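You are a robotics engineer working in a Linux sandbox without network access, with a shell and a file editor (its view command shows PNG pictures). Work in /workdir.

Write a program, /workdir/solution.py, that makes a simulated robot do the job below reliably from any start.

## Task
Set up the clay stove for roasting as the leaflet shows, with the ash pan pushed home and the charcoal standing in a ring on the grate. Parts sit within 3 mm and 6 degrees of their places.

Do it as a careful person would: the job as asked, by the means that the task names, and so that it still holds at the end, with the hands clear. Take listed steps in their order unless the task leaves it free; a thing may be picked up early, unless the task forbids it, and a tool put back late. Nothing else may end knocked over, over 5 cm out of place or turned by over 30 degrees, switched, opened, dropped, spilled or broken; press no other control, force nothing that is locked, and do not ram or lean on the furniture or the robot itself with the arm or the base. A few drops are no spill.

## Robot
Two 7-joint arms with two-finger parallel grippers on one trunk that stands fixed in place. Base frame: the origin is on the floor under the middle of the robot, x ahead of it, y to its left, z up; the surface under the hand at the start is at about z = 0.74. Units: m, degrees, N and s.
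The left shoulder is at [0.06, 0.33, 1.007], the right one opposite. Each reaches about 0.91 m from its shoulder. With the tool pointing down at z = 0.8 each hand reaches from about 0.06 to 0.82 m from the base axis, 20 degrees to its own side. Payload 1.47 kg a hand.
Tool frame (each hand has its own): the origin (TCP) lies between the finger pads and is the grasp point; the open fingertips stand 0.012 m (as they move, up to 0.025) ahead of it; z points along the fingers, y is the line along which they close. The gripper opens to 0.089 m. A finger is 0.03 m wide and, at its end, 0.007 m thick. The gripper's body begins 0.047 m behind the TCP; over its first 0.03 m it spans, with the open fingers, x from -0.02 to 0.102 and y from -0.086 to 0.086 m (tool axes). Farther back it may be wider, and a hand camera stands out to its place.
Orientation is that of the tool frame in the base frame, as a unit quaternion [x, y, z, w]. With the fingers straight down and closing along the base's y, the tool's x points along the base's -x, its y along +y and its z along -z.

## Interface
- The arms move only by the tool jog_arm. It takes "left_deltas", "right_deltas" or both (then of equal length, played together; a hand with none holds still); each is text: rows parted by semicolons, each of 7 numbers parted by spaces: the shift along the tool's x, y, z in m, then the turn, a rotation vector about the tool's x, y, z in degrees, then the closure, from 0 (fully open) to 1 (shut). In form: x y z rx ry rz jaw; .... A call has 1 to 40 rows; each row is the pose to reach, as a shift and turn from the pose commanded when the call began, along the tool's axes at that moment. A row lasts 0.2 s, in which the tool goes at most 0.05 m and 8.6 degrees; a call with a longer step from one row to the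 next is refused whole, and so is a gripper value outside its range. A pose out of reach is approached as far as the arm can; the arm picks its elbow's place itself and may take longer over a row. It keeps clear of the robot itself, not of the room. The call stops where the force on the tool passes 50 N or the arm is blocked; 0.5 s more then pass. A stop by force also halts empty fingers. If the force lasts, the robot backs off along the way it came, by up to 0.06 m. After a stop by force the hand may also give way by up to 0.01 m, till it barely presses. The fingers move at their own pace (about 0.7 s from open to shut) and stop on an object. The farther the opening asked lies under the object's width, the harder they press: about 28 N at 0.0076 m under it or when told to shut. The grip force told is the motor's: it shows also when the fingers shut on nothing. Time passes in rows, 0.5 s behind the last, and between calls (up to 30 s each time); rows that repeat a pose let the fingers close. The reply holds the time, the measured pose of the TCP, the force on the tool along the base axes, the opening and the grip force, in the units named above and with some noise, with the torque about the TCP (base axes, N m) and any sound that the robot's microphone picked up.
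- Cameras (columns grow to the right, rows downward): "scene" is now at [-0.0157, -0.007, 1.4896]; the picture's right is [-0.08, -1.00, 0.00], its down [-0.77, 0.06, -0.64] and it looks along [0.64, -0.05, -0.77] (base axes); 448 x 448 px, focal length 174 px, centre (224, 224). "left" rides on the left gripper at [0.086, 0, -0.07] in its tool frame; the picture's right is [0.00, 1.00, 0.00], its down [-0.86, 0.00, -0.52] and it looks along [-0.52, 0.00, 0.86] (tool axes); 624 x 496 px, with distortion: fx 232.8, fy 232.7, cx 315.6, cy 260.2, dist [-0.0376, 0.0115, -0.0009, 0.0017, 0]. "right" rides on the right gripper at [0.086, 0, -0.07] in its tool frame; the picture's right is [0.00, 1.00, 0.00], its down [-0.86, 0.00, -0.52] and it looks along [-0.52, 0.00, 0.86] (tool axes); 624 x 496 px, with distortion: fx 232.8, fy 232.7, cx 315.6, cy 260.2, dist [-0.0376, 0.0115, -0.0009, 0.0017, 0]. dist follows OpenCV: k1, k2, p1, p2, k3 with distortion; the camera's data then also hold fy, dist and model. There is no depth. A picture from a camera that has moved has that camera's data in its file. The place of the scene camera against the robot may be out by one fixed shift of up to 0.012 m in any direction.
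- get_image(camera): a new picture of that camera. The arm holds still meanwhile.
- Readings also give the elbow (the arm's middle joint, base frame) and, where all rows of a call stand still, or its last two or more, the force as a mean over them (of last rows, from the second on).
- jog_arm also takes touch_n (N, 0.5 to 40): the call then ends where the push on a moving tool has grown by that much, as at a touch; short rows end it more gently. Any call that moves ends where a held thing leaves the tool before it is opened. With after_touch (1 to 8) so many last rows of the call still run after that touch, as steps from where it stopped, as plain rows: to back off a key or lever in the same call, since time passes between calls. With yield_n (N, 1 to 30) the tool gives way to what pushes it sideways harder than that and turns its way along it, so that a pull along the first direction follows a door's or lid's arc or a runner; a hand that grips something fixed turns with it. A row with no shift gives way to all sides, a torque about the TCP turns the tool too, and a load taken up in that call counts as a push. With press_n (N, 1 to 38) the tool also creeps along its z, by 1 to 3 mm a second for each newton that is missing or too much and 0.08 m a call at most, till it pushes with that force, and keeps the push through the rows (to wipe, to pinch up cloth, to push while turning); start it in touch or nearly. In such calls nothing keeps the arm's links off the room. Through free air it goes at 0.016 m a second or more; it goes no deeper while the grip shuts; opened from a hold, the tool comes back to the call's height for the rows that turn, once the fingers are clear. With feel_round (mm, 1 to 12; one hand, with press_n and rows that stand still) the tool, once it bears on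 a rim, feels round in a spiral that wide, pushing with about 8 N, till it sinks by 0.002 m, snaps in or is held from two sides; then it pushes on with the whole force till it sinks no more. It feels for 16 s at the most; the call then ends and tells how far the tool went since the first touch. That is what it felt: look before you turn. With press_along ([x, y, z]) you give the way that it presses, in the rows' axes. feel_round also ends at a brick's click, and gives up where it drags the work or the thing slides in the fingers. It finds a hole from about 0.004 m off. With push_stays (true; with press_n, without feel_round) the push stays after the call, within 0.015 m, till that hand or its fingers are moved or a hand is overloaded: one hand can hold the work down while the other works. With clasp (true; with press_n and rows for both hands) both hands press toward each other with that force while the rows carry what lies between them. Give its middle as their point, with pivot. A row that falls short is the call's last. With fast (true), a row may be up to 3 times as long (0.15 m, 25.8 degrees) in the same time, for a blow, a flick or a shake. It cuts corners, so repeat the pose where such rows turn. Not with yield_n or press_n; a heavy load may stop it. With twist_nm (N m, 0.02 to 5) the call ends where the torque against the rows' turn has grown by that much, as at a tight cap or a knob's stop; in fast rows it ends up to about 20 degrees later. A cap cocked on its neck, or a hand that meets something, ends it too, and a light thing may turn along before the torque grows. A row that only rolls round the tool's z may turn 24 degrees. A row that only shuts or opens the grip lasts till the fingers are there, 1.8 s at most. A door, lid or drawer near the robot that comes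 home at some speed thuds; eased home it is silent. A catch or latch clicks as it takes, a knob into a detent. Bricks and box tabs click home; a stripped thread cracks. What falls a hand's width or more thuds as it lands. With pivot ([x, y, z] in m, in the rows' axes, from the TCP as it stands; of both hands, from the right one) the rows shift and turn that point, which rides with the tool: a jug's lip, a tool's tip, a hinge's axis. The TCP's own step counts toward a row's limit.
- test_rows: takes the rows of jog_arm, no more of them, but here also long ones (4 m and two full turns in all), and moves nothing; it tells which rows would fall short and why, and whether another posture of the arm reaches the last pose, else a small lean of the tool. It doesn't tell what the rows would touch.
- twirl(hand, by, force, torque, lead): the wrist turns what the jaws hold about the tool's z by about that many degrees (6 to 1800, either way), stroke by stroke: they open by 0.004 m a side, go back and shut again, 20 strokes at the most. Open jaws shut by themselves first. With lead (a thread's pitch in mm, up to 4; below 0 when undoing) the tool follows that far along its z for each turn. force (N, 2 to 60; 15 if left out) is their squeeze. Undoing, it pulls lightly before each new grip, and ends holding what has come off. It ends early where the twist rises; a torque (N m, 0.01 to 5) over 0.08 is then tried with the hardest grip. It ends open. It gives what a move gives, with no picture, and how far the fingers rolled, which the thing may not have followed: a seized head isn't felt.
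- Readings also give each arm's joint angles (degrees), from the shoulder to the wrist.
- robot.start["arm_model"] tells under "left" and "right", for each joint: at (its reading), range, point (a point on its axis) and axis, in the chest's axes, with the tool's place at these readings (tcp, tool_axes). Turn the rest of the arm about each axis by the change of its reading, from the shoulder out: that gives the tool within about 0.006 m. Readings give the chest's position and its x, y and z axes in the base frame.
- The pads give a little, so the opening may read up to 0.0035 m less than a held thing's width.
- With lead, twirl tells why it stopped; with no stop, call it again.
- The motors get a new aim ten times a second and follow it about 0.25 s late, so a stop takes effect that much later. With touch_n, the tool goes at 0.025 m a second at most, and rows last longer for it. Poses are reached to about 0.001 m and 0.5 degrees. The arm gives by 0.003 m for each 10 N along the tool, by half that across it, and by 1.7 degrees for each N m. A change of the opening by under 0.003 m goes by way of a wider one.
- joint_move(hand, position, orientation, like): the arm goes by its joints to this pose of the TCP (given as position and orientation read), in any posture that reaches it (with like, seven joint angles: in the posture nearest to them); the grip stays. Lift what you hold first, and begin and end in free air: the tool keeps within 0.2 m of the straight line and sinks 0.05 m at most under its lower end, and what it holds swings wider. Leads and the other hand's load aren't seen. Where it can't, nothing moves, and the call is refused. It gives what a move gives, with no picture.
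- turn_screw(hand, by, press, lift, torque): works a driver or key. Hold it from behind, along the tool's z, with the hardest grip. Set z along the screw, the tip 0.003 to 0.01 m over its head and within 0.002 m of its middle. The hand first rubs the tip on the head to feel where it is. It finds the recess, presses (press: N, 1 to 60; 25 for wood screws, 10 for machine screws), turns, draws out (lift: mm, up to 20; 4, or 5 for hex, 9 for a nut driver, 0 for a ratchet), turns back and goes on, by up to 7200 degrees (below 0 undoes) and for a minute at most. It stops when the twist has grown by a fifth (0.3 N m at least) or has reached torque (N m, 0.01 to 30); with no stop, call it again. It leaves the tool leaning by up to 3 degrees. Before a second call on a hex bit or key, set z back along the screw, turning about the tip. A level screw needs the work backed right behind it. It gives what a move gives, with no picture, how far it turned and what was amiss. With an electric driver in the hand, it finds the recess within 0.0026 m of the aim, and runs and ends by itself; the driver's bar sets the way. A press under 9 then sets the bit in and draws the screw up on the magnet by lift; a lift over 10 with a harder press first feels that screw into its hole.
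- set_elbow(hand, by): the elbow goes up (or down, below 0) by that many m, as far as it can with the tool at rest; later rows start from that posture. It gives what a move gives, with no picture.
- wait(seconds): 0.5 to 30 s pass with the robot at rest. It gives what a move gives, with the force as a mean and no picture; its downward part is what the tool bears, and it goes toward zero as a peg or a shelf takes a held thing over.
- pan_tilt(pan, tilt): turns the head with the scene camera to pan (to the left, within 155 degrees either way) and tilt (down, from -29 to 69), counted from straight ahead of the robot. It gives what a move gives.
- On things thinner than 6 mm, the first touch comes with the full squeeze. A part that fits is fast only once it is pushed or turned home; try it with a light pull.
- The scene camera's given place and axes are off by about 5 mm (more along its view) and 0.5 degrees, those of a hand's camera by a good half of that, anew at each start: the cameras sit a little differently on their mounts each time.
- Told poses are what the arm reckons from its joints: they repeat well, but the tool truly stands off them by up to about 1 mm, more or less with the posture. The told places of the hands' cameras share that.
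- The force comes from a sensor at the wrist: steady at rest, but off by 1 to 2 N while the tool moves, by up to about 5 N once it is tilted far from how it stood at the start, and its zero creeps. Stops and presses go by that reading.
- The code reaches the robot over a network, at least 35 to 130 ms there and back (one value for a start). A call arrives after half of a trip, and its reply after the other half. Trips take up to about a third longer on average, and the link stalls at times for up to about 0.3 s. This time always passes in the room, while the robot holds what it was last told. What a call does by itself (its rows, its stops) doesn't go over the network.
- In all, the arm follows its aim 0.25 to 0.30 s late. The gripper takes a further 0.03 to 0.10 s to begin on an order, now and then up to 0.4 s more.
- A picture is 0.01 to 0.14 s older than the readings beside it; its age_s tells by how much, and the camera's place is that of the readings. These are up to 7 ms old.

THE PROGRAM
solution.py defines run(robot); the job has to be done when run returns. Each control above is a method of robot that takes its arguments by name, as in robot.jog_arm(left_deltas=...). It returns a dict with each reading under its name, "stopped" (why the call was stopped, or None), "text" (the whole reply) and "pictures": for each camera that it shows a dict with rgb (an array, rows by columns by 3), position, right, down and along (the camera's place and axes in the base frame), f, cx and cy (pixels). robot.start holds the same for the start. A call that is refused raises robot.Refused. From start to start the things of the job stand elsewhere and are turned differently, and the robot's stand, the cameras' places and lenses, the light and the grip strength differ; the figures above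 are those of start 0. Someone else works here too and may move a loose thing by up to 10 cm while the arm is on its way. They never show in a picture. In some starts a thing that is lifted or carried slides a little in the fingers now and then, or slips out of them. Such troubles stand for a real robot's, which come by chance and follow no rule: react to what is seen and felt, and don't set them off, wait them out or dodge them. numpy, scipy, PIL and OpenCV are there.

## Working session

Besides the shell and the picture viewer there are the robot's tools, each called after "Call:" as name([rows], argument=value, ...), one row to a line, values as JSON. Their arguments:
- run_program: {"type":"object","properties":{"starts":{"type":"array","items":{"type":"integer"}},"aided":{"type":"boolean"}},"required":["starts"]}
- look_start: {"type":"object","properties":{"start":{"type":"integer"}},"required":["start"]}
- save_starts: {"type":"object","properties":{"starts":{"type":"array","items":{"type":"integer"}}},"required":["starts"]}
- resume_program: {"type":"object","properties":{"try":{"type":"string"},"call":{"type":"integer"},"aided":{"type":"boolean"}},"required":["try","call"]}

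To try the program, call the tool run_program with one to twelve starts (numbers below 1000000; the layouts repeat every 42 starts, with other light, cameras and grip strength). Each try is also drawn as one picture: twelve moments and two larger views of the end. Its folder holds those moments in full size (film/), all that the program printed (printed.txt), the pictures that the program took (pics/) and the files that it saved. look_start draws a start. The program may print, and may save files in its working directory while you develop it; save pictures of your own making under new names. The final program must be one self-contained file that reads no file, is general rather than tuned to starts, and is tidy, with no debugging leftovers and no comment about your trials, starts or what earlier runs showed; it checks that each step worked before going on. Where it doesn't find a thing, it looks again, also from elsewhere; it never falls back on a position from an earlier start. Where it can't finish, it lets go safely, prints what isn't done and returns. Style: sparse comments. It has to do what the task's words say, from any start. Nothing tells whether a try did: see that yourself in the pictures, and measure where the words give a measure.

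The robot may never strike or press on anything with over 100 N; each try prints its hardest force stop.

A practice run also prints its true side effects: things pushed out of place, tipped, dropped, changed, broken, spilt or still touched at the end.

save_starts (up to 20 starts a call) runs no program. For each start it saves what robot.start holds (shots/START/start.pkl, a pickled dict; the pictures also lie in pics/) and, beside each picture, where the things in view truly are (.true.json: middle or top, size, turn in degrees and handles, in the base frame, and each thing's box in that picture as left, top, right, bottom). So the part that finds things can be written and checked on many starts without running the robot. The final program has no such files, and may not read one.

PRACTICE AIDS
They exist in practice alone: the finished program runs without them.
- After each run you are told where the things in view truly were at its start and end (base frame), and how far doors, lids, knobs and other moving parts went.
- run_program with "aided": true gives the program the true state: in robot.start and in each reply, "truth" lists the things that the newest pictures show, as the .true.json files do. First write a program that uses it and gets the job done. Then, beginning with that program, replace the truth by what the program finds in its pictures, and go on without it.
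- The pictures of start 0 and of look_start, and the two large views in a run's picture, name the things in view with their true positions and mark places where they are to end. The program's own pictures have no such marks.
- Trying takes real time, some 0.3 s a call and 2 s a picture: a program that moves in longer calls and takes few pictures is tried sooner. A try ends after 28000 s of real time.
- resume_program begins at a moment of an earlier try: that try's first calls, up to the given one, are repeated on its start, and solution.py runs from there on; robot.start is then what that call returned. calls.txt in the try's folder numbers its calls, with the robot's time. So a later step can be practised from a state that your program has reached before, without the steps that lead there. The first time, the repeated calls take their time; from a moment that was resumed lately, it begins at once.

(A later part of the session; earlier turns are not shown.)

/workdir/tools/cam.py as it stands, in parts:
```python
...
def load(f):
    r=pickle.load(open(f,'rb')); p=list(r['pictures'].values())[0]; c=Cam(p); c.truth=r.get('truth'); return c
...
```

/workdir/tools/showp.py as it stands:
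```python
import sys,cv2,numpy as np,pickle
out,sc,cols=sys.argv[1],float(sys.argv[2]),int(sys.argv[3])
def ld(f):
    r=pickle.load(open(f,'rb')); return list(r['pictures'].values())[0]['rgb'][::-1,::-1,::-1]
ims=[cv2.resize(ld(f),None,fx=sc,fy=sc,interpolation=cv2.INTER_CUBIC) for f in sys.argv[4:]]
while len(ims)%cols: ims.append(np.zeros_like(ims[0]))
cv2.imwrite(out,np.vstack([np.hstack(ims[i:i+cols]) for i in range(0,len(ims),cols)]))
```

```bash
cd /workdir; head -135 runs/009_start0/printed.txt | cut -c1-210
```

```text
right jm [ 0.489 -0.078  0.92 ] [ 0.   0.2 -0.3] [-0.25  0.22 -0.1 ] None [38.1, 1.9, -3.0, 126.4, -21.3, 43.0, -112.2]
right go [ 0.489 -0.078  0.92 ] [-0.1  0.2 -0.1] [-0.13  0.2  -0.08]  [-0.1, 0.8, -0.2] 2.6
right go [ 0.4891 -0.0782  0.9201] [-0.4  0.2 -0.3] [ 0.11 -0.24 -0.2 ]  [-0.5, 0.7, -0.2] 3.4
    fix [-0.3  0.  -0.2] [ 0.24 -0.45 -0.12]
right go [ 0.4894 -0.0782  0.9203] [-0.5  0.4 -0.3] [-0.1  -0.03  0.17]  [-0.5, 0.8, -0.3] 4.2
    fix [-0.1  0.2  0. ] [-0.2   0.21  0.37]
right go [ 0.4895 -0.0784  0.9203] [-0.5  0.7 -0.3] [-0.23  0.17  0.09]  [-0.4, 0.9, -0.5] 5.0
    fix [0.  0.3 0. ] [-0.13  0.2  -0.08]
right grip 0.4 0.0528 0.0 [-0.6, 0.9, -0.3]
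right go [ 0.4895 -0.0784  0.8003] [-0.2 -0.2  0.4] [ 0.21 -0.03  0.03]  [-0.6, 0.9, -0.3] 7.4
right go [ 0.4892 -0.0778  0.7996] [-0.4  0.   0.2] [-0.04  0.19 -0.06]  [-0.5, 0.8, -0.5] 8.2
    fix [-0.2  0.2 -0.2] [-0.25  0.22 -0.1 ]
right go [ 0.4894 -0.078   0.7998] [-0.4  0.2  0.1] [-0.17  0.39 -0.14]  [-0.5, 0.9, -0.6] 9.0
    fix [ 0.   0.2 -0.1] [-0.13  0.2  -0.08]
right grip 1 0.0312 27.4 [-0.4, 0.9, -0.1]
right go [ 0.489 -0.078  0.86 ] [-0.4 -0.2  0. ] [-0.04  0.06 -0.08]  [-0.5, 0.9, -0.9] 11.2
right go [ 0.33 -0.25  0.86] [-0.6 -0.5 -0.9] [-0.06 -0.04 -0.05]  [-0.5, 1.2, -0.9] 13.0
right go [ 0.33  -0.25   0.795] [0.3 0.3 4.7] [-0.06 -0.06 -0.07] stopped in row 2 (right hand): the force on the tool changed by as muc [-0.7, 0.5, 0.1] 16.4
right grip 0.4 0.0532 0.0 [-0.3, 0.7, -0.4]
right go [ 0.33 -0.25  0.98] [-0.6 -0.3  0.3] [ 0.02 -0.17  0.08]  [-0.2, 0.8, -0.4] 19.0
right jm [ 0.5383 -0.0677  0.98  ] [-0.4  0.7 -0.9] [ 0.01  0.16 -0.14] None [30.6, 14.2, -2.0, 97.1, 0.6, 68.9, -51.5]
right grip 0.35 0.058 0.1 [-0.2, 0.0, 0.1]
right go [ 0.5383 -0.0677  0.895 ] [ 0.3 -0.3  0. ] [0.01 0.16 0.02]  [-0.1, 0.2, 0.2] 26.3
   F [-0.13, 0.04, 0.1] [0.02, -0.03, 0.0] 0.058
right grip 1 0.0239 27.8 [3.0, 0.2, 0.2]
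   F [3.05, 0.12, 0.2] [-0.09, -0.34, -0.12] 0.0239
right go [ 0.5193 -0.0631  0.895 ] [ 4.8 -2.4  0.5] [-0.14 -1.61 -0.55]  [8.6, -1.4, 0.0] 31.2
   F [8.08, -1.87, 0.06] [-0.23, -0.36, -0.11] 0.0236
   TRUTH clay stove [([0.609, -0.079, 0.821], -89.0, 0, [0.74, 0.902])]
right go [ 0.5003 -0.0585  0.895 ] [ 5.6 -3.2  0.9] [-0.14 -1.61 -0.55]  [7.9, -3.2, 0.1] 33.8
   F [8.33, -3.01, 0.09] [-0.06, -0.89, -0.04] 0.0236
   TRUTH clay stove [([0.591, -0.076, 0.821], -89.0, 0, [0.74, 0.902])]
right go [ 0.4813 -0.0539  0.895 ] [ 5.1 -2.2  1. ] [-0.14 -1.61 -0.55]  [7.7, -2.3, 0.0] 36.5
   F [7.79, -2.02, 0.14] [-0.23, -0.35, -0.11] 0.0236
   TRUTH clay stove [([0.572, -0.07, 0.821], -89.0, 0, [0.74, 0.902])]
right go [ 0.4623 -0.0493  0.895 ] [ 5.3 -3.   1.3] [-0.3  -1.6  -0.39]  [9.9, -2.0, 0.1] 39.1
   F [8.6, -2.51, -0.01] [-0.15, -0.82, -0.06] 0.0236
   TRUTH clay stove [([0.553, -0.066, 0.821], -89.0, 0, [0.74, 0.902])]
right go [ 0.4433 -0.0447  0.895 ] [ 5.1 -2.4  1.4] [-0.29 -1.44 -0.39]  [9.3, -1.7, 0.3] 41.7
   F [8.81, -1.85, 0.15] [-0.21, -0.33, -0.06] 0.0236
   TRUTH clay stove [([0.534, -0.061, 0.821], -89.0, 0, [0.74, 0.902])]
right go [ 0.4473 -0.0299  0.895 ] [0.1 0.  1.6] [-0.38 -1.25  1.45]  [-1.0, -2.2, 3.6] 44.4
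   F [-1.25, -2.47, 3.95] [-0.17, -0.64, 0.63] 0.0236
   TRUTH clay stove [([0.53, -0.055, 0.821], -97.0, 0, [0.74, 0.902])]
right go [ 0.4538 -0.016   0.895 ] [0.  1.  1.9] [-0.51 -0.95  1.59]  [0.2, -0.4, 4.0] 47.2
   F [0.33, 0.18, 4.03] [0.12, -0.51, 1.04] 0.0239
   TRUTH clay stove [([0.531, -0.053, 0.821], -106.0, 0, [0.74, 0.902])]
right go [ 0.4626 -0.0034  0.895 ] [0.  1.4 2. ] [-0.59 -0.91  1.59]  [0.0, 0.6, 3.5] 49.8
   F [-0.21, 0.32, 4.18] [0.06, -0.45, 1.0] 0.0239
   TRUTH clay stove [([0.532, -0.052, 0.821], -115.0, 0, [0.74, 0.902])]
right grip 0.35 0.058 0.0 [0.0, -0.2, 0.0]
right go [ 0.4626 -0.0034  0.995 ] [-0.2 -0.4 -0.6] [0.1  0.05 0.16]  [-0.2, -0.3, -0.4] 53.5
   TRUTH clay stove [([0.532, -0.052, 0.821], -115.0, 0, [0.74, 0.902])]
right jm [ 0.3  -0.43  1.08] [-0.4  0.   0. ] [ 0.16  0.   -0.32] None [-20.0, -42.7, -1.8, 134.1, -1.0, 88.7, -110.9]
left jm [0.5941 0.137  0.92  ] [ 0.2  0.4 -0.4] [ 0.24  0.22 -0.09] None [13.1, 21.4, 7.9, 97.1, -3.4, 62.0, -161.0]
left grip 0.5 0.0448 0.1 [0.0, 0.1, 0.0]
left go [0.5941 0.137  0.775 ] [-0.4  0.2  0.2] [ 0.24  0.22 -0.09]  [0.0, 0.0, 0.0] 65.7
left grip 1 0.0181 28.3 [0.1, 0.2, 0.1]
left go [0.5941 0.137  0.95  ] [-1.  -0.1 -1. ] [ 0.12  0.23 -0.09]  [-0.1, 0.2, -1.5] 68.3
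   TRUTH ash pan [([0.669, 0.132, 0.932], -93.0, 0, [0.919, 0.945])]
left jm [0.2828 0.0642 0.95  ] [-0.3 -0.  -0.3] [-0.02 -0.11  0.29] None [50.1, -23.0, 0.0, 142.4, 0.0, 60.5, -154.7]
left go [0.2828 0.0642 0.8   ] [ 0.3 -0.2  0.4] [-0.14 -0.09  0.29]  [-0.1, 0.2, -0.9] 71.7
left go [0.3009 0.0558 0.79  ] [-0.2  0.1  0. ] [-0.14 -0.09  0.29]  [0.2, -0.1, -1.0] 72.5
left go [0.3011 0.0556 0.79  ] [0.3 0.6 0. ] [-0.11  0.02  0.11]  [-0.2, 0.1, -1.2] 73.3
    fix [0.5 0.4 0. ] [ 0.02  0.11 -0.18]
   TRUTH ash pan [([0.371, 0.023, 0.773], -115.0, 0, [0.76, 0.786])]
tip off 6.8456112503862e-05
left go [0.3011 0.0557 0.7895] [0.3 0.5 0.2] [-0.11  0.02  0.11]  [0.1, 0.2, -0.9] 74.2
   TRUTH ash pan [([0.37, 0.023, 0.773], -115.0, 0, [0.759, 0.786])]
left go [0.3827 0.0177 0.7895] [-0.2  0.7 -0.4] [-0.11  0.02  0.11]  [0.0, 0.2, -1.3] 78.5
   TRUTH ash pan [([0.451, -0.014, 0.772], -115.0, 0, [0.759, 0.785])]
   F [0.06, 0.13, -1.13] [0.01, 0.08, 0.0] 0.0181
left grip 0.55 0.0405 0.0 [0.1, 0.5, -0.1]
   TRUTH ash pan [([0.449, -0.014, 0.765], -116.0, 8, [0.74, 0.791])]
left go [0.3807 0.0193 0.785 ] [-0.2 -0.1  0.2] [-0.15  0.3   0.07]  [0.1, 0.4, -0.2] 82.3
left grip 1 0.0181 27.6 [-0.2, 0.1, 0.1]
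   TRUTH ash pan [([0.449, -0.014, 0.765], -116.0, 8, [0.74, 0.791])]
   F [-0.27, 0.02, 0.03] [-0.01, 0.01, -0.02] 0.0181
left go [ 0.4351 -0.006   0.785 ] [-32.4  14.9   1.9] [-0.44 -0.26 -0.22] stopped in row 10 (left hand): the force on the tool changed by as muc [-0.9, 0.0, 1.6] 87.5
   TRUTH ash pan [([0.471, -0.024, 0.769], -115.0, 9, [0.742, 0.797])]
   F [-1.91, 0.89, 3.68] [-0.1, -0.15, -0.01] 0.0181
left go [0.4118 0.0048 0.785 ] [-1.5  0.6  2. ] [-0.01 -0.36 -0.11] stopped in row 5 (left hand): the force on the tool changed by as much [-0.7, 0.5, 2.4] 90.7
   TRUTH ash pan [([0.479, -0.027, 0.771], -115.0, 11, [0.742, 0.801])]
   F [-1.82, 1.06, 4.01] [-0.05, -0.13, 0.02] 0.0181
   TRUTH clay stove [([0.532, -0.052, 0.821], -115.0, 0, [0.74, 0.902])]
left grip 0.55 0.0405 0.1 [0.0, 0.0, 0.0]
left go [0.3741 0.0224 0.815 ] [ 0.3 -0.2 -0.8] [ 0.2  -0.03 -0.19]  [0.2, 0.3, 0.1] 94.6
   TRUTH ash pan [([0.481, -0.028, 0.767], -115.0, 0, [0.754, 0.78])]
left go [0.3507 0.0325 0.98  ] [-0.3  0.2  0.2] [-0.31  0.19 -0.07]  [0.4, 0.4, -0.1] 96.3
   TRUTH clay stove [([0.532, -0.052, 0.821], -115.0, 0, [0.74, 0.902])]
   TRUTH clay grate [([0.694, 0.26, 0.762], -93.0, 0, [0.745, 0.779])]
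left jm [0.694 0.26  0.95 ] [ 0.2 -0.2 -0.2] [-0.1   0.06 -0.09] None [8.6, 35.3, -3.5, 70.6, 2.1, 74.2, 122.1]
left go [0.694 0.26  0.786] [-0.1 -0.4  0.1] [-0.1   0.06 -0.09]  [0.2, 0.2, 0.1] 109.7
left grip 1 0.0181 28.2 [0.1, 0.3, 0.2]
left go [0.694 0.26  0.98 ] [0.3 0.4 0.8] [-0.1   0.06 -0.09]  [0.0, 0.2, -2.4] 112.6
left jm [ 0.532 -0.052  0.98 ] [-0.5 -0.8  0.4] [-0.15 -0.17 -0.06] None [38.7, 27.1, 0.5, 78.5, -0.1, 74.3, 134.2]
left go [ 0.532 -0.052  0.88 ] [0.1 0.1 0.3] [-0.15 -0.17  0.11]  [0.3, 0.1, -2.8] 115.4
left go [ 0.532 -0.052  0.84 ] [-0.1  0.  16.4] [-0.15 -0.17  0.11] stopped in row 8 (left hand): the force on the tool changed by as much [0.1, 0.5, -1.9] 117.5
left grip 0.6 0.0352 0.1 [0.1, 0.2, -0.2]
left go [ 0.532 -0.052  0.98 ] [-0.6  0.1  0. ] [-0.15 -0.17  0.11]  [0.2, 0.2, -0.1] 119.9
   TRUTH clay grate [([0.531, -0.052, 0.832], -115.0, 0, [0.815, 0.849])]
   TRUTH charcoal briquette [([0.541, 0.193, 0.772], 104.0, 0, [0.745, 0.8])]
left jm [0.541 0.193 0.98 ] [ 0.3  0.3 -0.1] [-0.32  0.05 -0.01] None [21.2, 5.4, -5.7, 108.4, 0.9, 66.2, 89.1]
left grip 0.5 0.0441 0.1 [0.3, 0.1, -0.1]
left go [0.541 0.193 0.88 ] [-0.3  0.5  0.2] [-0.07  0.09 -0.01]  [0.0, -0.2, -0.2] 123.9
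   TRUTH charcoal briquette [([0.541, 0.193, 0.772], 104.0, 0, [0.745, 0.8])]
left go [0.541 0.193 0.809] [ 0.3 -0.1  0.2] [-0.07  0.09 -0.1 ]  [0.1, 0.2, -0.1] 125.0
left go [0.5407 0.1931 0.8088] [ 0.2 -0.   0.1] [-0.23  0.11 -0.2 ]  [0.1, 0.2, -0.1] 125.8
    fix [-0.1  0.1 -0.1] [-0.16  0.02 -0.1 ]
left grip 1 0.0312 28.1 [0.2, 0.1, -0.1]
left go [0.5407 0.1931 1.0088] [-0.5  0.4 -0.2] [-0.14  0.18 -0.11]  [0.6, 0.3, -0.7] 128.6
left jm [ 0.5147 -0.0892  1.    ] [ 0.3 -0.2  0. ] [ 0.09 -0.14  0.18] None [37.4, 30.1, 7.7, 70.9, -4.1, 79.2, -159.9]
   TRUTH charcoal briquette [([0.514, -0.089, 0.964], -175.0, 0, [0.936, 0.991])]
left go [ 0.5147 -0.0892  0.9   ] [-0.5  0.3 -0.3] [ 0.09 -0.14  0.18]  [-0.1, 0.3, -0.7] 135.6
left go [ 0.5151 -0.0894  0.9003] [ 0.1  0.3 -0.1] [ 0.06 -0.25 -0.12]  [0.2, 0.2, -0.4] 136.4
    fix [0.5 0.1 0.2] [-0.02 -0.11 -0.29]
   TRUTH charcoal briquette [([0.514, -0.089, 0.864], -175.0, 0, [0.836, 0.891])]
left go [ 0.5151 -0.0894  0.8853] [0.1 0.2 5.7] [ 0.06 -0.25 -0.12] stopped in row 7 (left hand): the force on the tool changed by as much [0.4, 0.0, 0.3] 138.4
   F [0.32, 0.02, 0.19] [-0.03, 0.02, 0.01] 0.0312
left grip 0.6 0.0352 0.0 [0.0, 0.1, -0.3]
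want [ 0.51467265 -0.08915862  0.        ] -115.0
left go [ 0.5151 -0.0894  0.971 ] [0.1 0.7 0.2] [-0.  0. -0.]  [0.1, 0.2, 0.2] 141.7
   TRUTH charcoal briquette [([0.514, -0.089, 0.854], -175.0, 0, [0.827, 0.882])]
left go [ 0.5151 -0.0894  1.001 ] [ 0.1 -0.2  0. ] [-0.   -0.   -0.12]  [0.0, 0.2, 0.1] 142.8
   TRUTH charcoal briquette [([0.573, 0.318, 0.772], 68.0, 0, [0.745, 0.8])]
left jm [0.573 0.318 0.98 ] [-0.1 -0.3  0. ] [-0.01  0.16  0.03] None [5.1, 7.8, -4.0, 105.3, 0.6, 67.0, 98.9]
left grip 0.5 0.0441 0.0 [0.2, 0.0, 0.0]
left go [0.573 0.318 0.88 ] [-0.4 -0.5 -0.3] [-0.01  0.16  0.03]  [-0.2, 0.1, -0.2] 150.9
   TRUTH charcoal briquette [([0.573, 0.318, 0.772], 68.0, 0, [0.745, 0.8])]
left go [0.573 0.318 0.809] [0.1 0.  0.3] [-0.01  0.16  0.03]  [0.4, -0.1, 0.1] 152.0
left go [0.5729 0.318  0.8087] [-0.2  0.2  0.3] [-0.02  0.32  0.05]  [0.0, 0.2, -0.1] 152.8
    fix [-0.3  0.2  0. ] [-0.01  0.16  0.03]
left grip 1 0.0312 27.5 [0.0, 0.2, 0.1]
left go [0.5729 0.318  1.0087] [0.1 0.  0.6] [-0.09  0.08  0.05]  [0.0, 0.0, -0.4] 155.8
left jm [ 0.5555 -0.0856  1.    ] [-0.6 -0.9 -0.1] [0.07 0.14 0.02] None [39.9, 38.2, 0.3, 57.6, -0.1, 84.3, 75.2]
```

View /workdir/runs/009_start0/film.png

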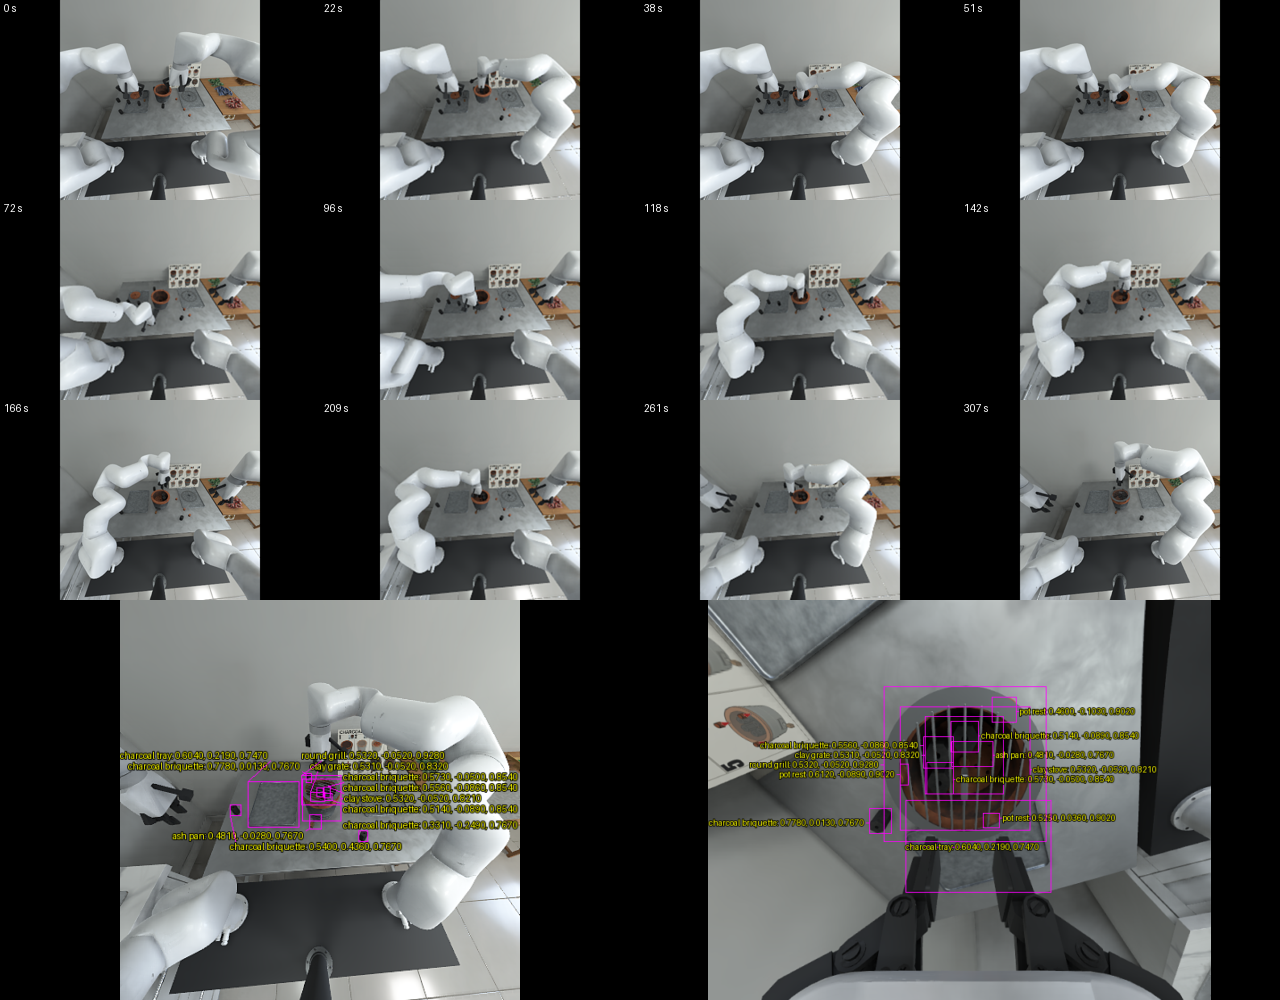

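```bash
cd /workdir; sed -n 136,215p runs/009_start0/printed.txt | cut -c1-230 | grep -v "fix\|grip 0" | head -70; ls runs/009_start0/*.pkl | xargs -n1 basename | tr '\n' ' '
```

```text
   TRUTH charcoal briquette [([0.555, -0.087, 0.963], 5.0, 0, [0.936, 0.991])]
left go [ 0.5555 -0.0856  0.9   ] [ 0.1 -0.2  0. ] [0.11 0.03 0.02]  [0.2, 0.5, -0.8] 158.8
left go [ 0.5554 -0.0854  0.9   ] [ 0.3 -0.5  0.2] [0.22 0.07 0.04]  [0.3, 0.2, -0.7] 159.7
   TRUTH charcoal briquette [([0.556, -0.086, 0.864], 5.0, 0, [0.836, 0.891])]
left go [ 0.5554 -0.0854  0.885 ] [ 0.5 -0.1  5.9] [0.22 0.07 0.04] stopped in row 7 (left hand): the force on the tool changed by as much [0.1, 0.1, 0.1] 161.8
   F [0.13, 0.19, 0.02] [-0.04, 0.0, 0.0] 0.0312
want [ 0.55551663 -0.08558523  0.        ] -55.0
left go [ 0.5554 -0.0854  0.9709] [ 0.1 -0.1  0.4] [0.22 0.07 0.04]  [0.2, 0.2, -0.1] 165.1
   TRUTH charcoal briquette [([0.556, -0.086, 0.854], 5.0, 0, [0.827, 0.882])]
left go [ 0.5554 -0.0854  1.0009] [-0.  -0.5  0.5] [ 0.03 -0.11  0.04]  [0.1, 0.1, 0.2] 166.1
   TRUTH charcoal briquette [([0.446, 0.376, 0.767], -178.0, 0, [0.74, 0.795])]
left jm [0.446 0.376 0.98 ] [-0.1  0.6  0.3] [-0.16 -0.   -0.06] None [-6.9, -16.0, 0.0, 131.2, 0.1, 64.7, 84.9]
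left go [0.446 0.376 0.875] [-0.1  0.  -0.2] [-0.08  0.08 -0.06]  [0.0, 0.3, 0.0] 170.8
   TRUTH charcoal briquette [([0.446, 0.376, 0.767], -178.0, 0, [0.74, 0.795])]
left go [0.446 0.376 0.804] [-0.7  0.3 -0.5] [-0.08  0.08 -0.06]  [0.1, 0.1, -0.2] 171.9
left go [0.4467 0.3757 0.8045] [-0.3  0.6  0.4] [-0.16 -0.   -0.11]  [0.1, 0.2, 0.0] 172.7
left grip 1 0.0312 28.1 [0.1, 0.2, 0.4]
left go [0.4467 0.3757 1.0045] [-0.5  0.3 -0.3] [-0.24  0.08 -0.11]  [0.0, 0.0, -0.6] 175.5
left jm [ 0.5728 -0.0484  1.    ] [-0.1  0.6 -0.2] [ 0.15  0.17 -0.22] None [36.4, 35.2, 0.0, 62.5, 0.0, 82.5, 131.2]
   TRUTH charcoal briquette [([0.572, -0.048, 0.962], -175.0, 0, [0.935, 0.99])]
left go [ 0.5728 -0.0484  0.9   ] [-0.2 -0.2  0.7] [ 0.24  0.09 -0.22]  [0.1, 0.2, -0.5] 180.4
left go [ 0.5731 -0.0483  0.8993] [ 0.7 -0.3  1.1] [-0.09  0.24  0.05]  [0.1, 0.4, -0.6] 181.2
   TRUTH charcoal briquette [([0.573, -0.049, 0.863], -174.0, 0, [0.835, 0.891])]
left go [ 0.5731 -0.0483  0.8843] [ 0.4 -0.5  7.4] [-0.09  0.24  0.05] stopped in row 7 (left hand): the force on the tool changed by as much [0.3, 0.0, 0.4] 183.2
   F [0.31, -0.08, 0.28] [-0.01, 0.01, 0.0] 0.0312
want [ 0.57284398 -0.04842661  0.        ] 5.0
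left go [ 0.5731 -0.0483  0.9717] [-0.4 -0.2 -0.7] [-0.08  0.08  0.05]  [0.2, 0.4, -0.8] 186.5
   TRUTH charcoal briquette [([0.573, -0.05, 0.854], -174.0, 0, [0.827, 0.882])]
left go [ 0.5731 -0.0483  1.0017] [ 0.  -0.2 -0.7] [-0.08  0.08  0.05]  [-0.1, 0.2, -0.4] 187.4
   TRUTH charcoal briquette [([0.612, 0.45, 0.767], 40.0, 0, [0.74, 0.795])]
left jm [0.612 0.45  0.98 ] [ 0.4 -0.1  0.2] [-0.09 -0.07  0.21] None [-10.7, 18.1, -1.9, 91.6, 0.7, 70.3, 57.4]
left go [0.612 0.45  0.875] [0.3 0.2 0.3] [-0.07  0.09  0.21]  [0.1, 0.2, 0.1] 193.5
   TRUTH charcoal briquette [([0.612, 0.45, 0.767], 40.0, 0, [0.74, 0.795])]
left go [0.612 0.45  0.804] [ 0.5  0.1 14.3] [-0.13  0.19  0.21] stopped in row 2 (left hand): the force on the tool passed its limit a [0.5, 0.3, 0.3] 194.8
left go [0.612 0.45  0.804] [-0.2  0.3  0.1] [-0.2   0.28  0.21]  [0.1, 0.0, 0.0] 195.6
left grip 1 0.0 22.0 [0.0, 0.2, -0.2]
left go [0.612 0.45  1.004] [-1.   0.4 -0.6] [-0.22 -0.29  0.21]  [0.0, 0.1, -0.4] 198.4
left jm [ 0.5493 -0.0148  1.    ] [ 0.2 -0.6  0.2] [ 0.09 -0.14  0.04] None [24.0, 25.7, 15.0, 78.2, -6.7, 77.0, -165.8]
   TRUTH charcoal briquette [([0.573, -0.05, 0.854], -174.0, 0, [0.827, 0.882])]
left go [ 0.5493 -0.0148  0.9   ] [-0.2 -0.5  0.6] [ 0.09 -0.14  0.04]  [0.1, 0.2, 0.3] 204.8
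left go [ 0.5496 -0.0144  0.8994] [-0.5  0.6  0.7] [ 0.06 -0.25  0.08]  [0.0, 0.1, -0.1] 205.7
   TRUTH charcoal briquette [([0.573, -0.05, 0.854], -174.0, 0, [0.827, 0.882])]
left go [ 0.5496 -0.0144  0.8844] [-0.2  0.5 -0.1] [ 0.09 -0.14  0.08]  [0.1, 0.3, -0.3] 207.9
   F [0.06, 0.3, -0.23] [-0.08, 0.02, 0.01] 0.0
want [ 0.54932735 -0.01484138  0.        ] 65.0
left go [ 0.5496 -0.0144  0.9644] [-0.6 -0.  -0.6] [0.02 0.11 0.08]  [0.1, 0.6, -0.6] 211.3
   TRUTH charcoal briquette [([0.573, -0.05, 0.854], -174.0, 0, [0.827, 0.882])]
left go [ 0.5496 -0.0144  0.9944] [-0.9  0.4 -0.7] [0.02 0.11 0.08]  [0.0, 0.1, -0.2] 212.2
left jm [ 0.512  -0.0174  0.97  ] [-0.3 -0.   0.1] [ 0.1  -0.06 -0.16] None [39.3, 19.3, -2.0, 91.5, 0.6, 69.3, 157.0]
left jm [ 0.552  -0.0174  0.97  ] [ 0.1 -0.3 -0.1] [ 0.1   0.06 -0.25] None [34.9, 26.3, 0.5, 81.3, -0.3, 72.5, 95.1]
left jm [ 0.572 -0.052  0.97 ] [-0.2 -0.4 -1. ] [ 0.23  0.11 -0.23] None [36.5, 35.3, 0.5, 67.4, -0.4, 77.4, 36.8]
left jm [0.3  0.43 1.08] [-0.3 -0.1 -0.1] [-0.   -0.16  0.16] None [-20.1, -42.9, -1.7, 134.2, -1.1, 88.6, -111.1]
right jm [ 0.363 -0.346  0.98 ] [-0.2  0.   0. ] [-0.24  0.08  0.08] None [-2.7, -33.8, -0.2, 145.2, -0.3, 68.7, 87.2]
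right go [ 0.363 -0.346  0.85 ] [-0.8 -0.1  0.1] [-0.16  0.32  0.16]  [-0.3, 0.1, -0.3] 234.0
right go [ 0.363 -0.346  0.774] [-0.1 -0.1  0.6] [-0.16  0.32  0.16]  [-0.3, 0.0, 0.2] 235.1
right grip 1 0.0239 28.2 [-0.2, 0.1, 0.1]
right go [ 0.363 -0.346  0.99 ] [-0.2  0.2 -0.4] [0.   0.16 0.08]  [-0.3, 0.1, -0.5] 237.9
right jm [ 0.6108 -0.0888  0.99  ] [-0.1  0.6 -0.2] [-0.16  0.    0.  ] None [23.2, 25.8, 0.8, 78.8, -0.5, 75.4, 114.0]
right go [ 0.6108 -0.0888  0.945 ] [0.2 0.6 0.7] [-0.24 -0.08  0.  ]  [-0.4, -0.2, 0.4] 241.2
right go [ 0.6107 -0.0893  0.9443] [-0.3 -0.2  0.3] [ 0.08 -0.24 -0.  ]  [-0.2, 0.0, -0.2] 242.0
right go [ 0.6107 -0.0893  0.9143] [ 0.5 -0.9  9.8] [-0.   -0.16 -0.  ] stopped in row 13 (right hand): the force on the tool changed by as mu [0.5, -0.8, 0.8] 245.1
   F [-0.3, -1.95, 0.74] [-0.03, -0.08, 0.01] 0.0239
right go [ 0.6107 -0.0893  0.9941] [-0.2  0.1 -0.5] [-0.08 -0.08 -0.08]  [-0.1, 0.1, -0.5] 248.3
   TRUTH pot rest [([0.592, -0.253, 0.752], -171.0, 0, [0.74, 0.764])]
right jm [ 0.438 -0.311  0.98 ] [ 0.  -0.3  0.2] [ 0.16 -0.16 -0.08] None [2.2, -18.1, 0.5, 133.2, 0.4, 64.7, 92.6]
right go [ 0.438 -0.311  0.85 ] [-0.5  0.1 -0.3] [ 0.24  0.08 -0.16]  [-0.1, -0.3, 0.2] 252.2
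shot_001_panheld.pkl shot_002_pandoor.pkl shot_003_pandoor2.pkl shot_004_panhalf.pkl shot_005_panfree.pkl shot_006_pantilt.pkl shot_007_panhome.pkl shot_008_panhome2.pkl shot_009_panhome3.pkl shot_010_grateseated.pkl shot_011_briqlook.pkl shot_012_briqheld.pkl shot_013_briqlow.pkl shot_014_briqdone.pkl shot_015_briqlook.pkl shot_016_briqheld.pkl shot_017_briqlow.pkl shot_018_briqdone.pkl shot_019_briqlook.pkl shot_020_briqheld.pkl shot_021_briqlow.pkl shot_022_briqdone.pkl shot_023_briqlook.pkl shot_024_briqheld.pkl shot_025_briqlow.pkl shot_026_briqdone.pkl shot_027_ring.pkl shot_028_ring.pkl shot_029_ring.pkl shot_030_restlook.pkl shot_031_restheld.pkl shot_032_restdone.pkl shot_033_restlook.pkl shot_034_restheld.pkl shot_035_restdone.pkl shot_036_restlook.pkl shot_037_restheld.pkl shot_038_restdone.pkl shot_039_grillhigh.pkl shot_040_grilllook.pkl shot_041_grillheld.pkl shot_042_grilllow.pkl shot_043_grilldone.pkl shot_044_grilldone2.pkl 
```

```bash
cd /workdir/runs/009_start0; python ../../tools/showp.py ../../v/a.png 1 3 shot_001* shot_003* shot_005* shot_007* shot_009* shot_010* shot_011* shot_012* shot_013*
```

```text
(no output)
```

View /workdir/v/a.png

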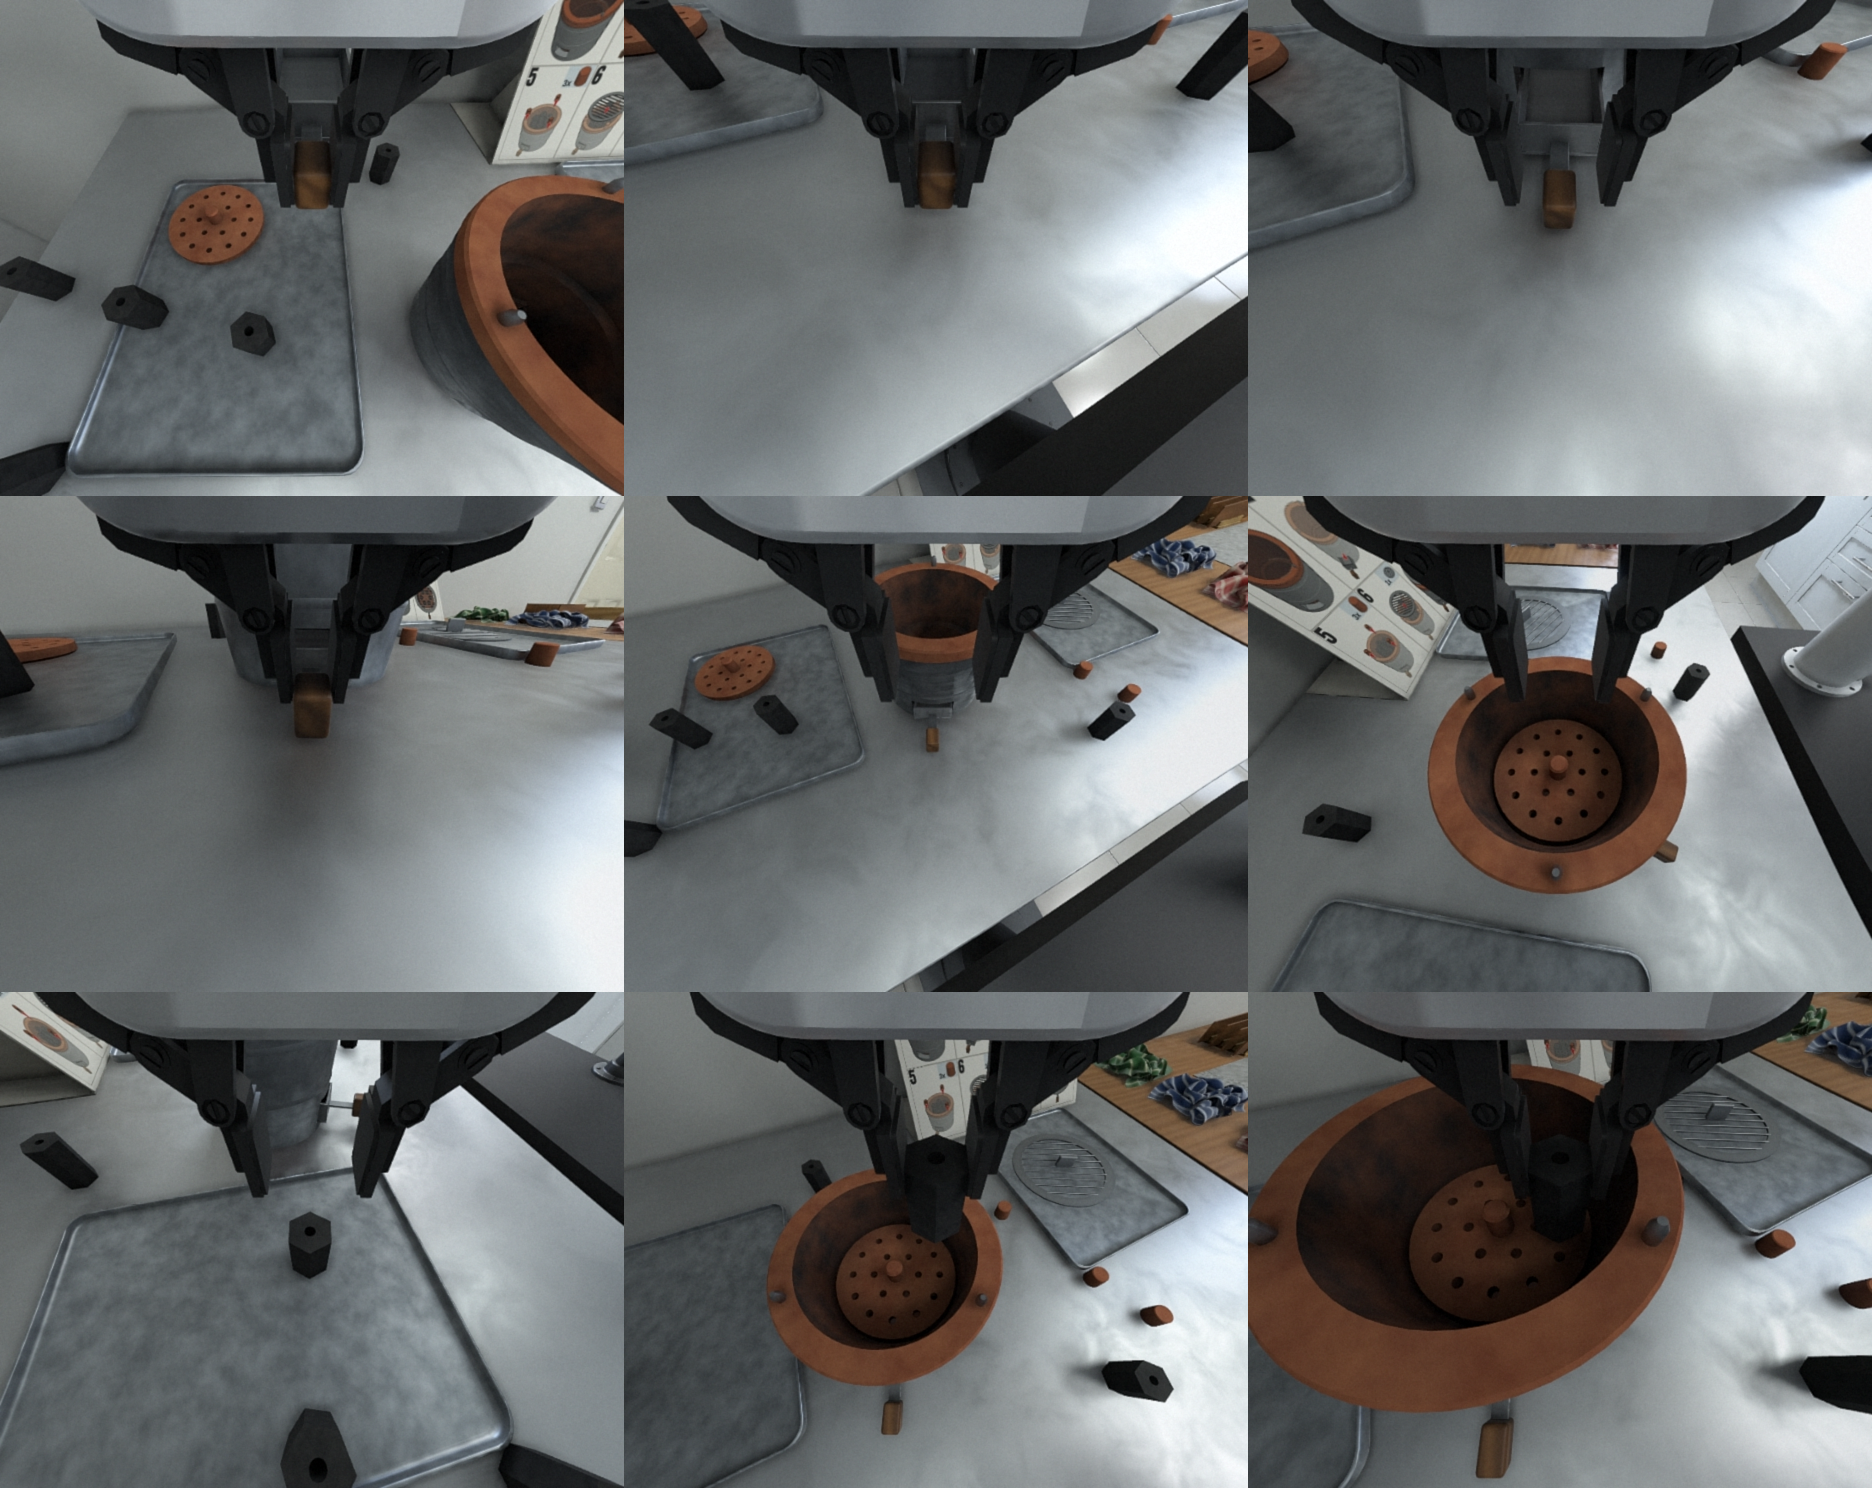

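```bash
cd /workdir; python tools/showp.py v/a.png 1 3 runs/006_start0/shot_01[0-2]* runs/009_start0/shot_02[789]* runs/009_start0/shot_031* runs/009_start0/shot_040* runs/009_start0/shot_042*
```

```text
(no output)
```

View /workdir/v/a.png

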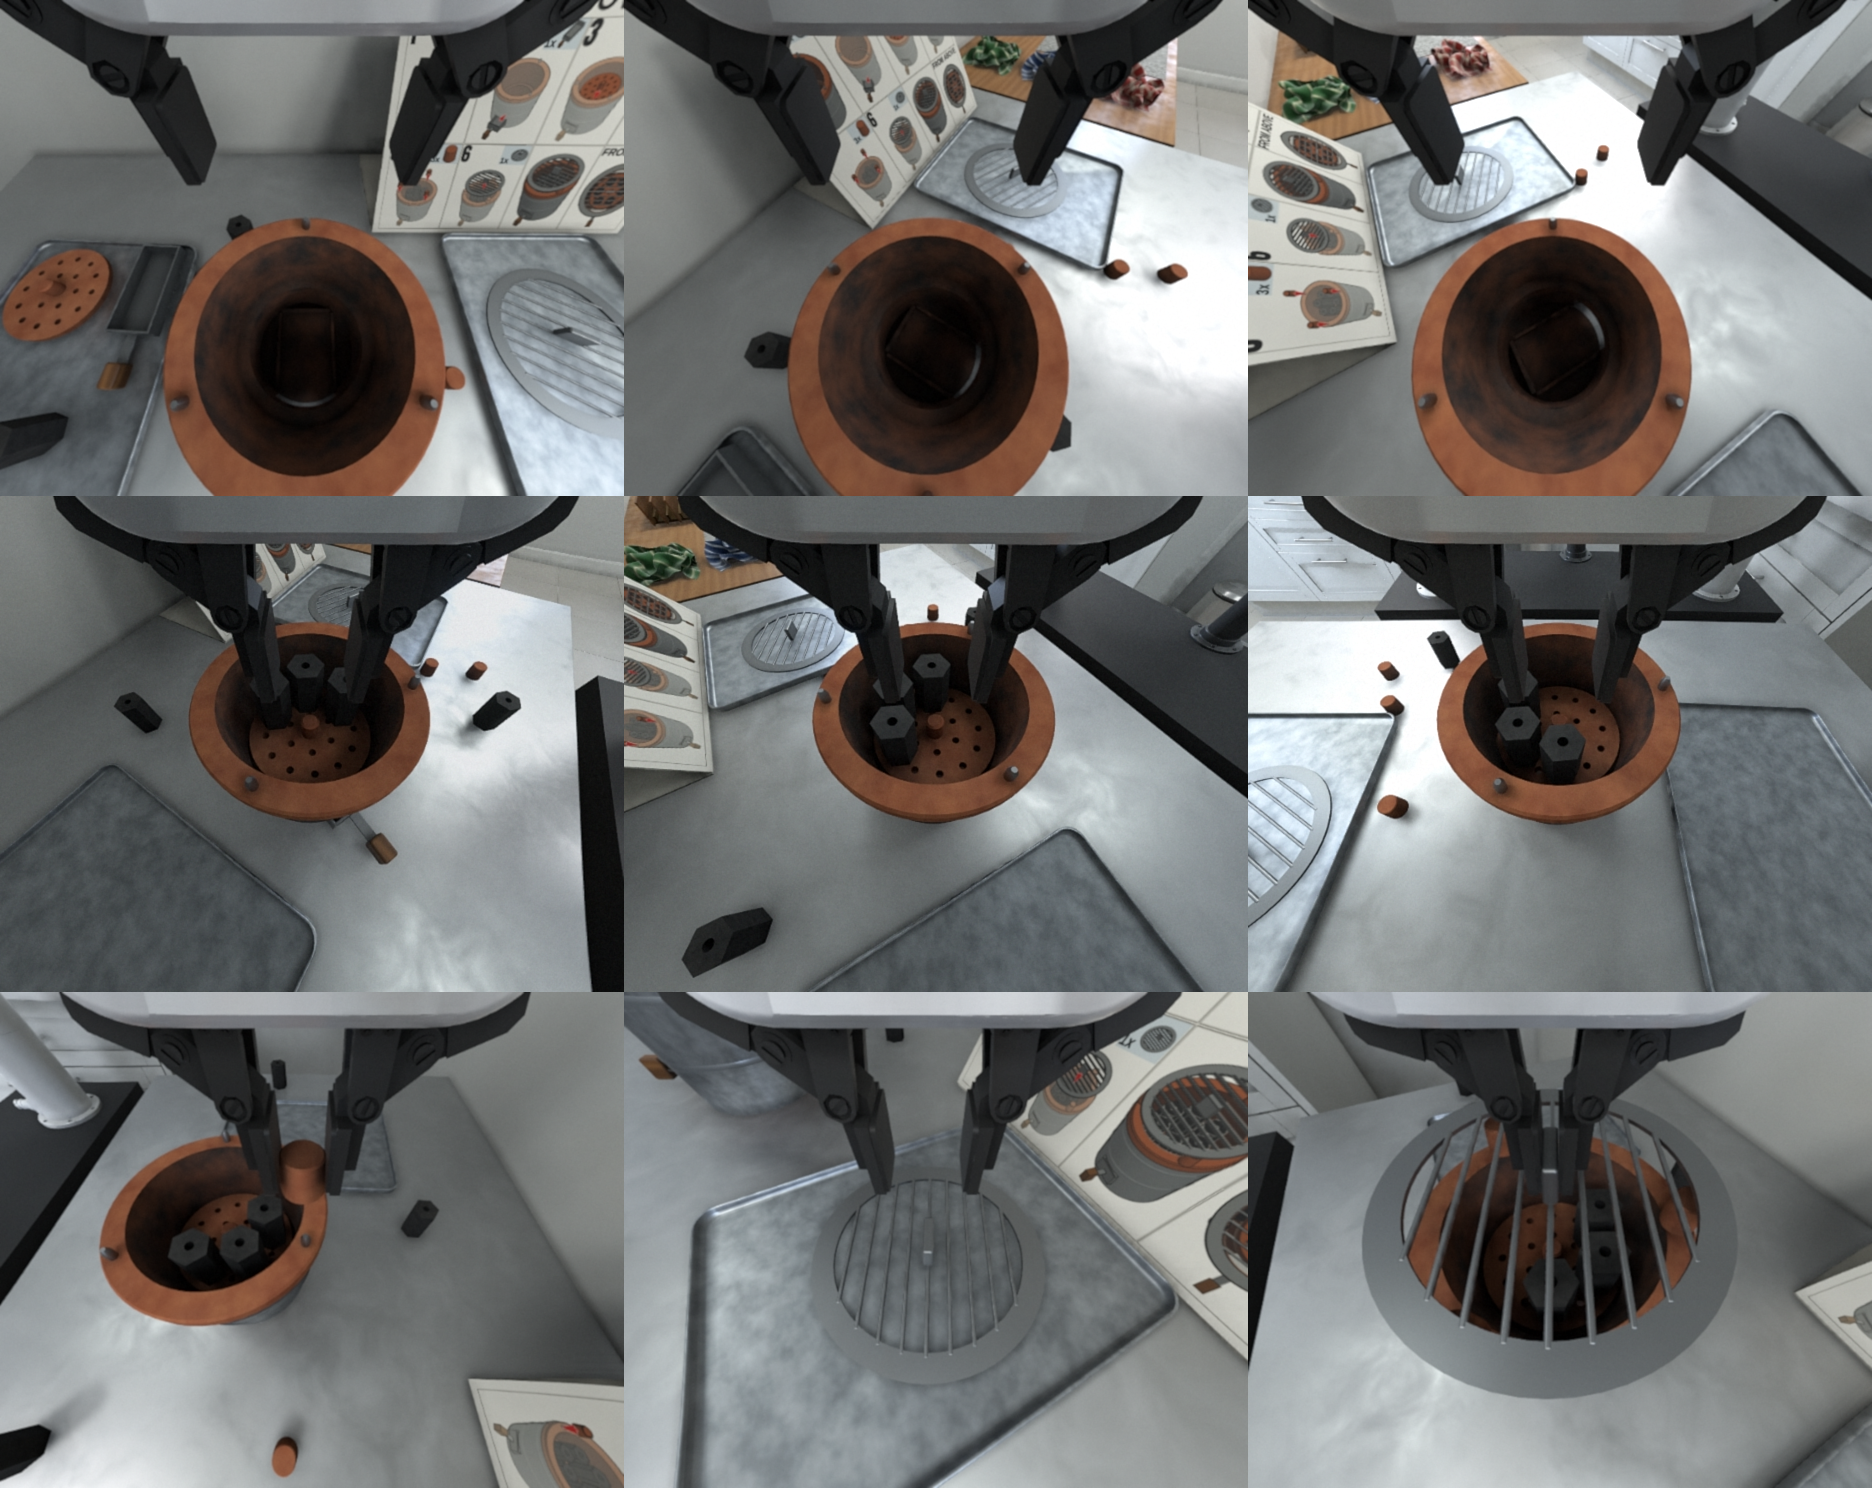

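```bash
cd /workdir; python - <<'E'
import sys; sys.path.insert(0,'tools')
from cam import *
ims=[]
for f in ['runs/006_start0/shot_012_stove-120.pkl','runs/009_start0/shot_005_panfree.pkl','runs/009_start0/shot_040_grilllook.pkl']:
    c=load(f); im=c.rgb[270:496,120:510].astype(float)/255
    im=(255*im**0.55).astype(np.uint8)
    ims.append(cv2.resize(im[::-1,::-1],None,fx=3,fy=3,interpolation=cv2.INTER_CUBIC))
cv2.imwrite('v/a.png',np.vstack(ims)[:,:,::-1])
E
```

```text
(no output)
```

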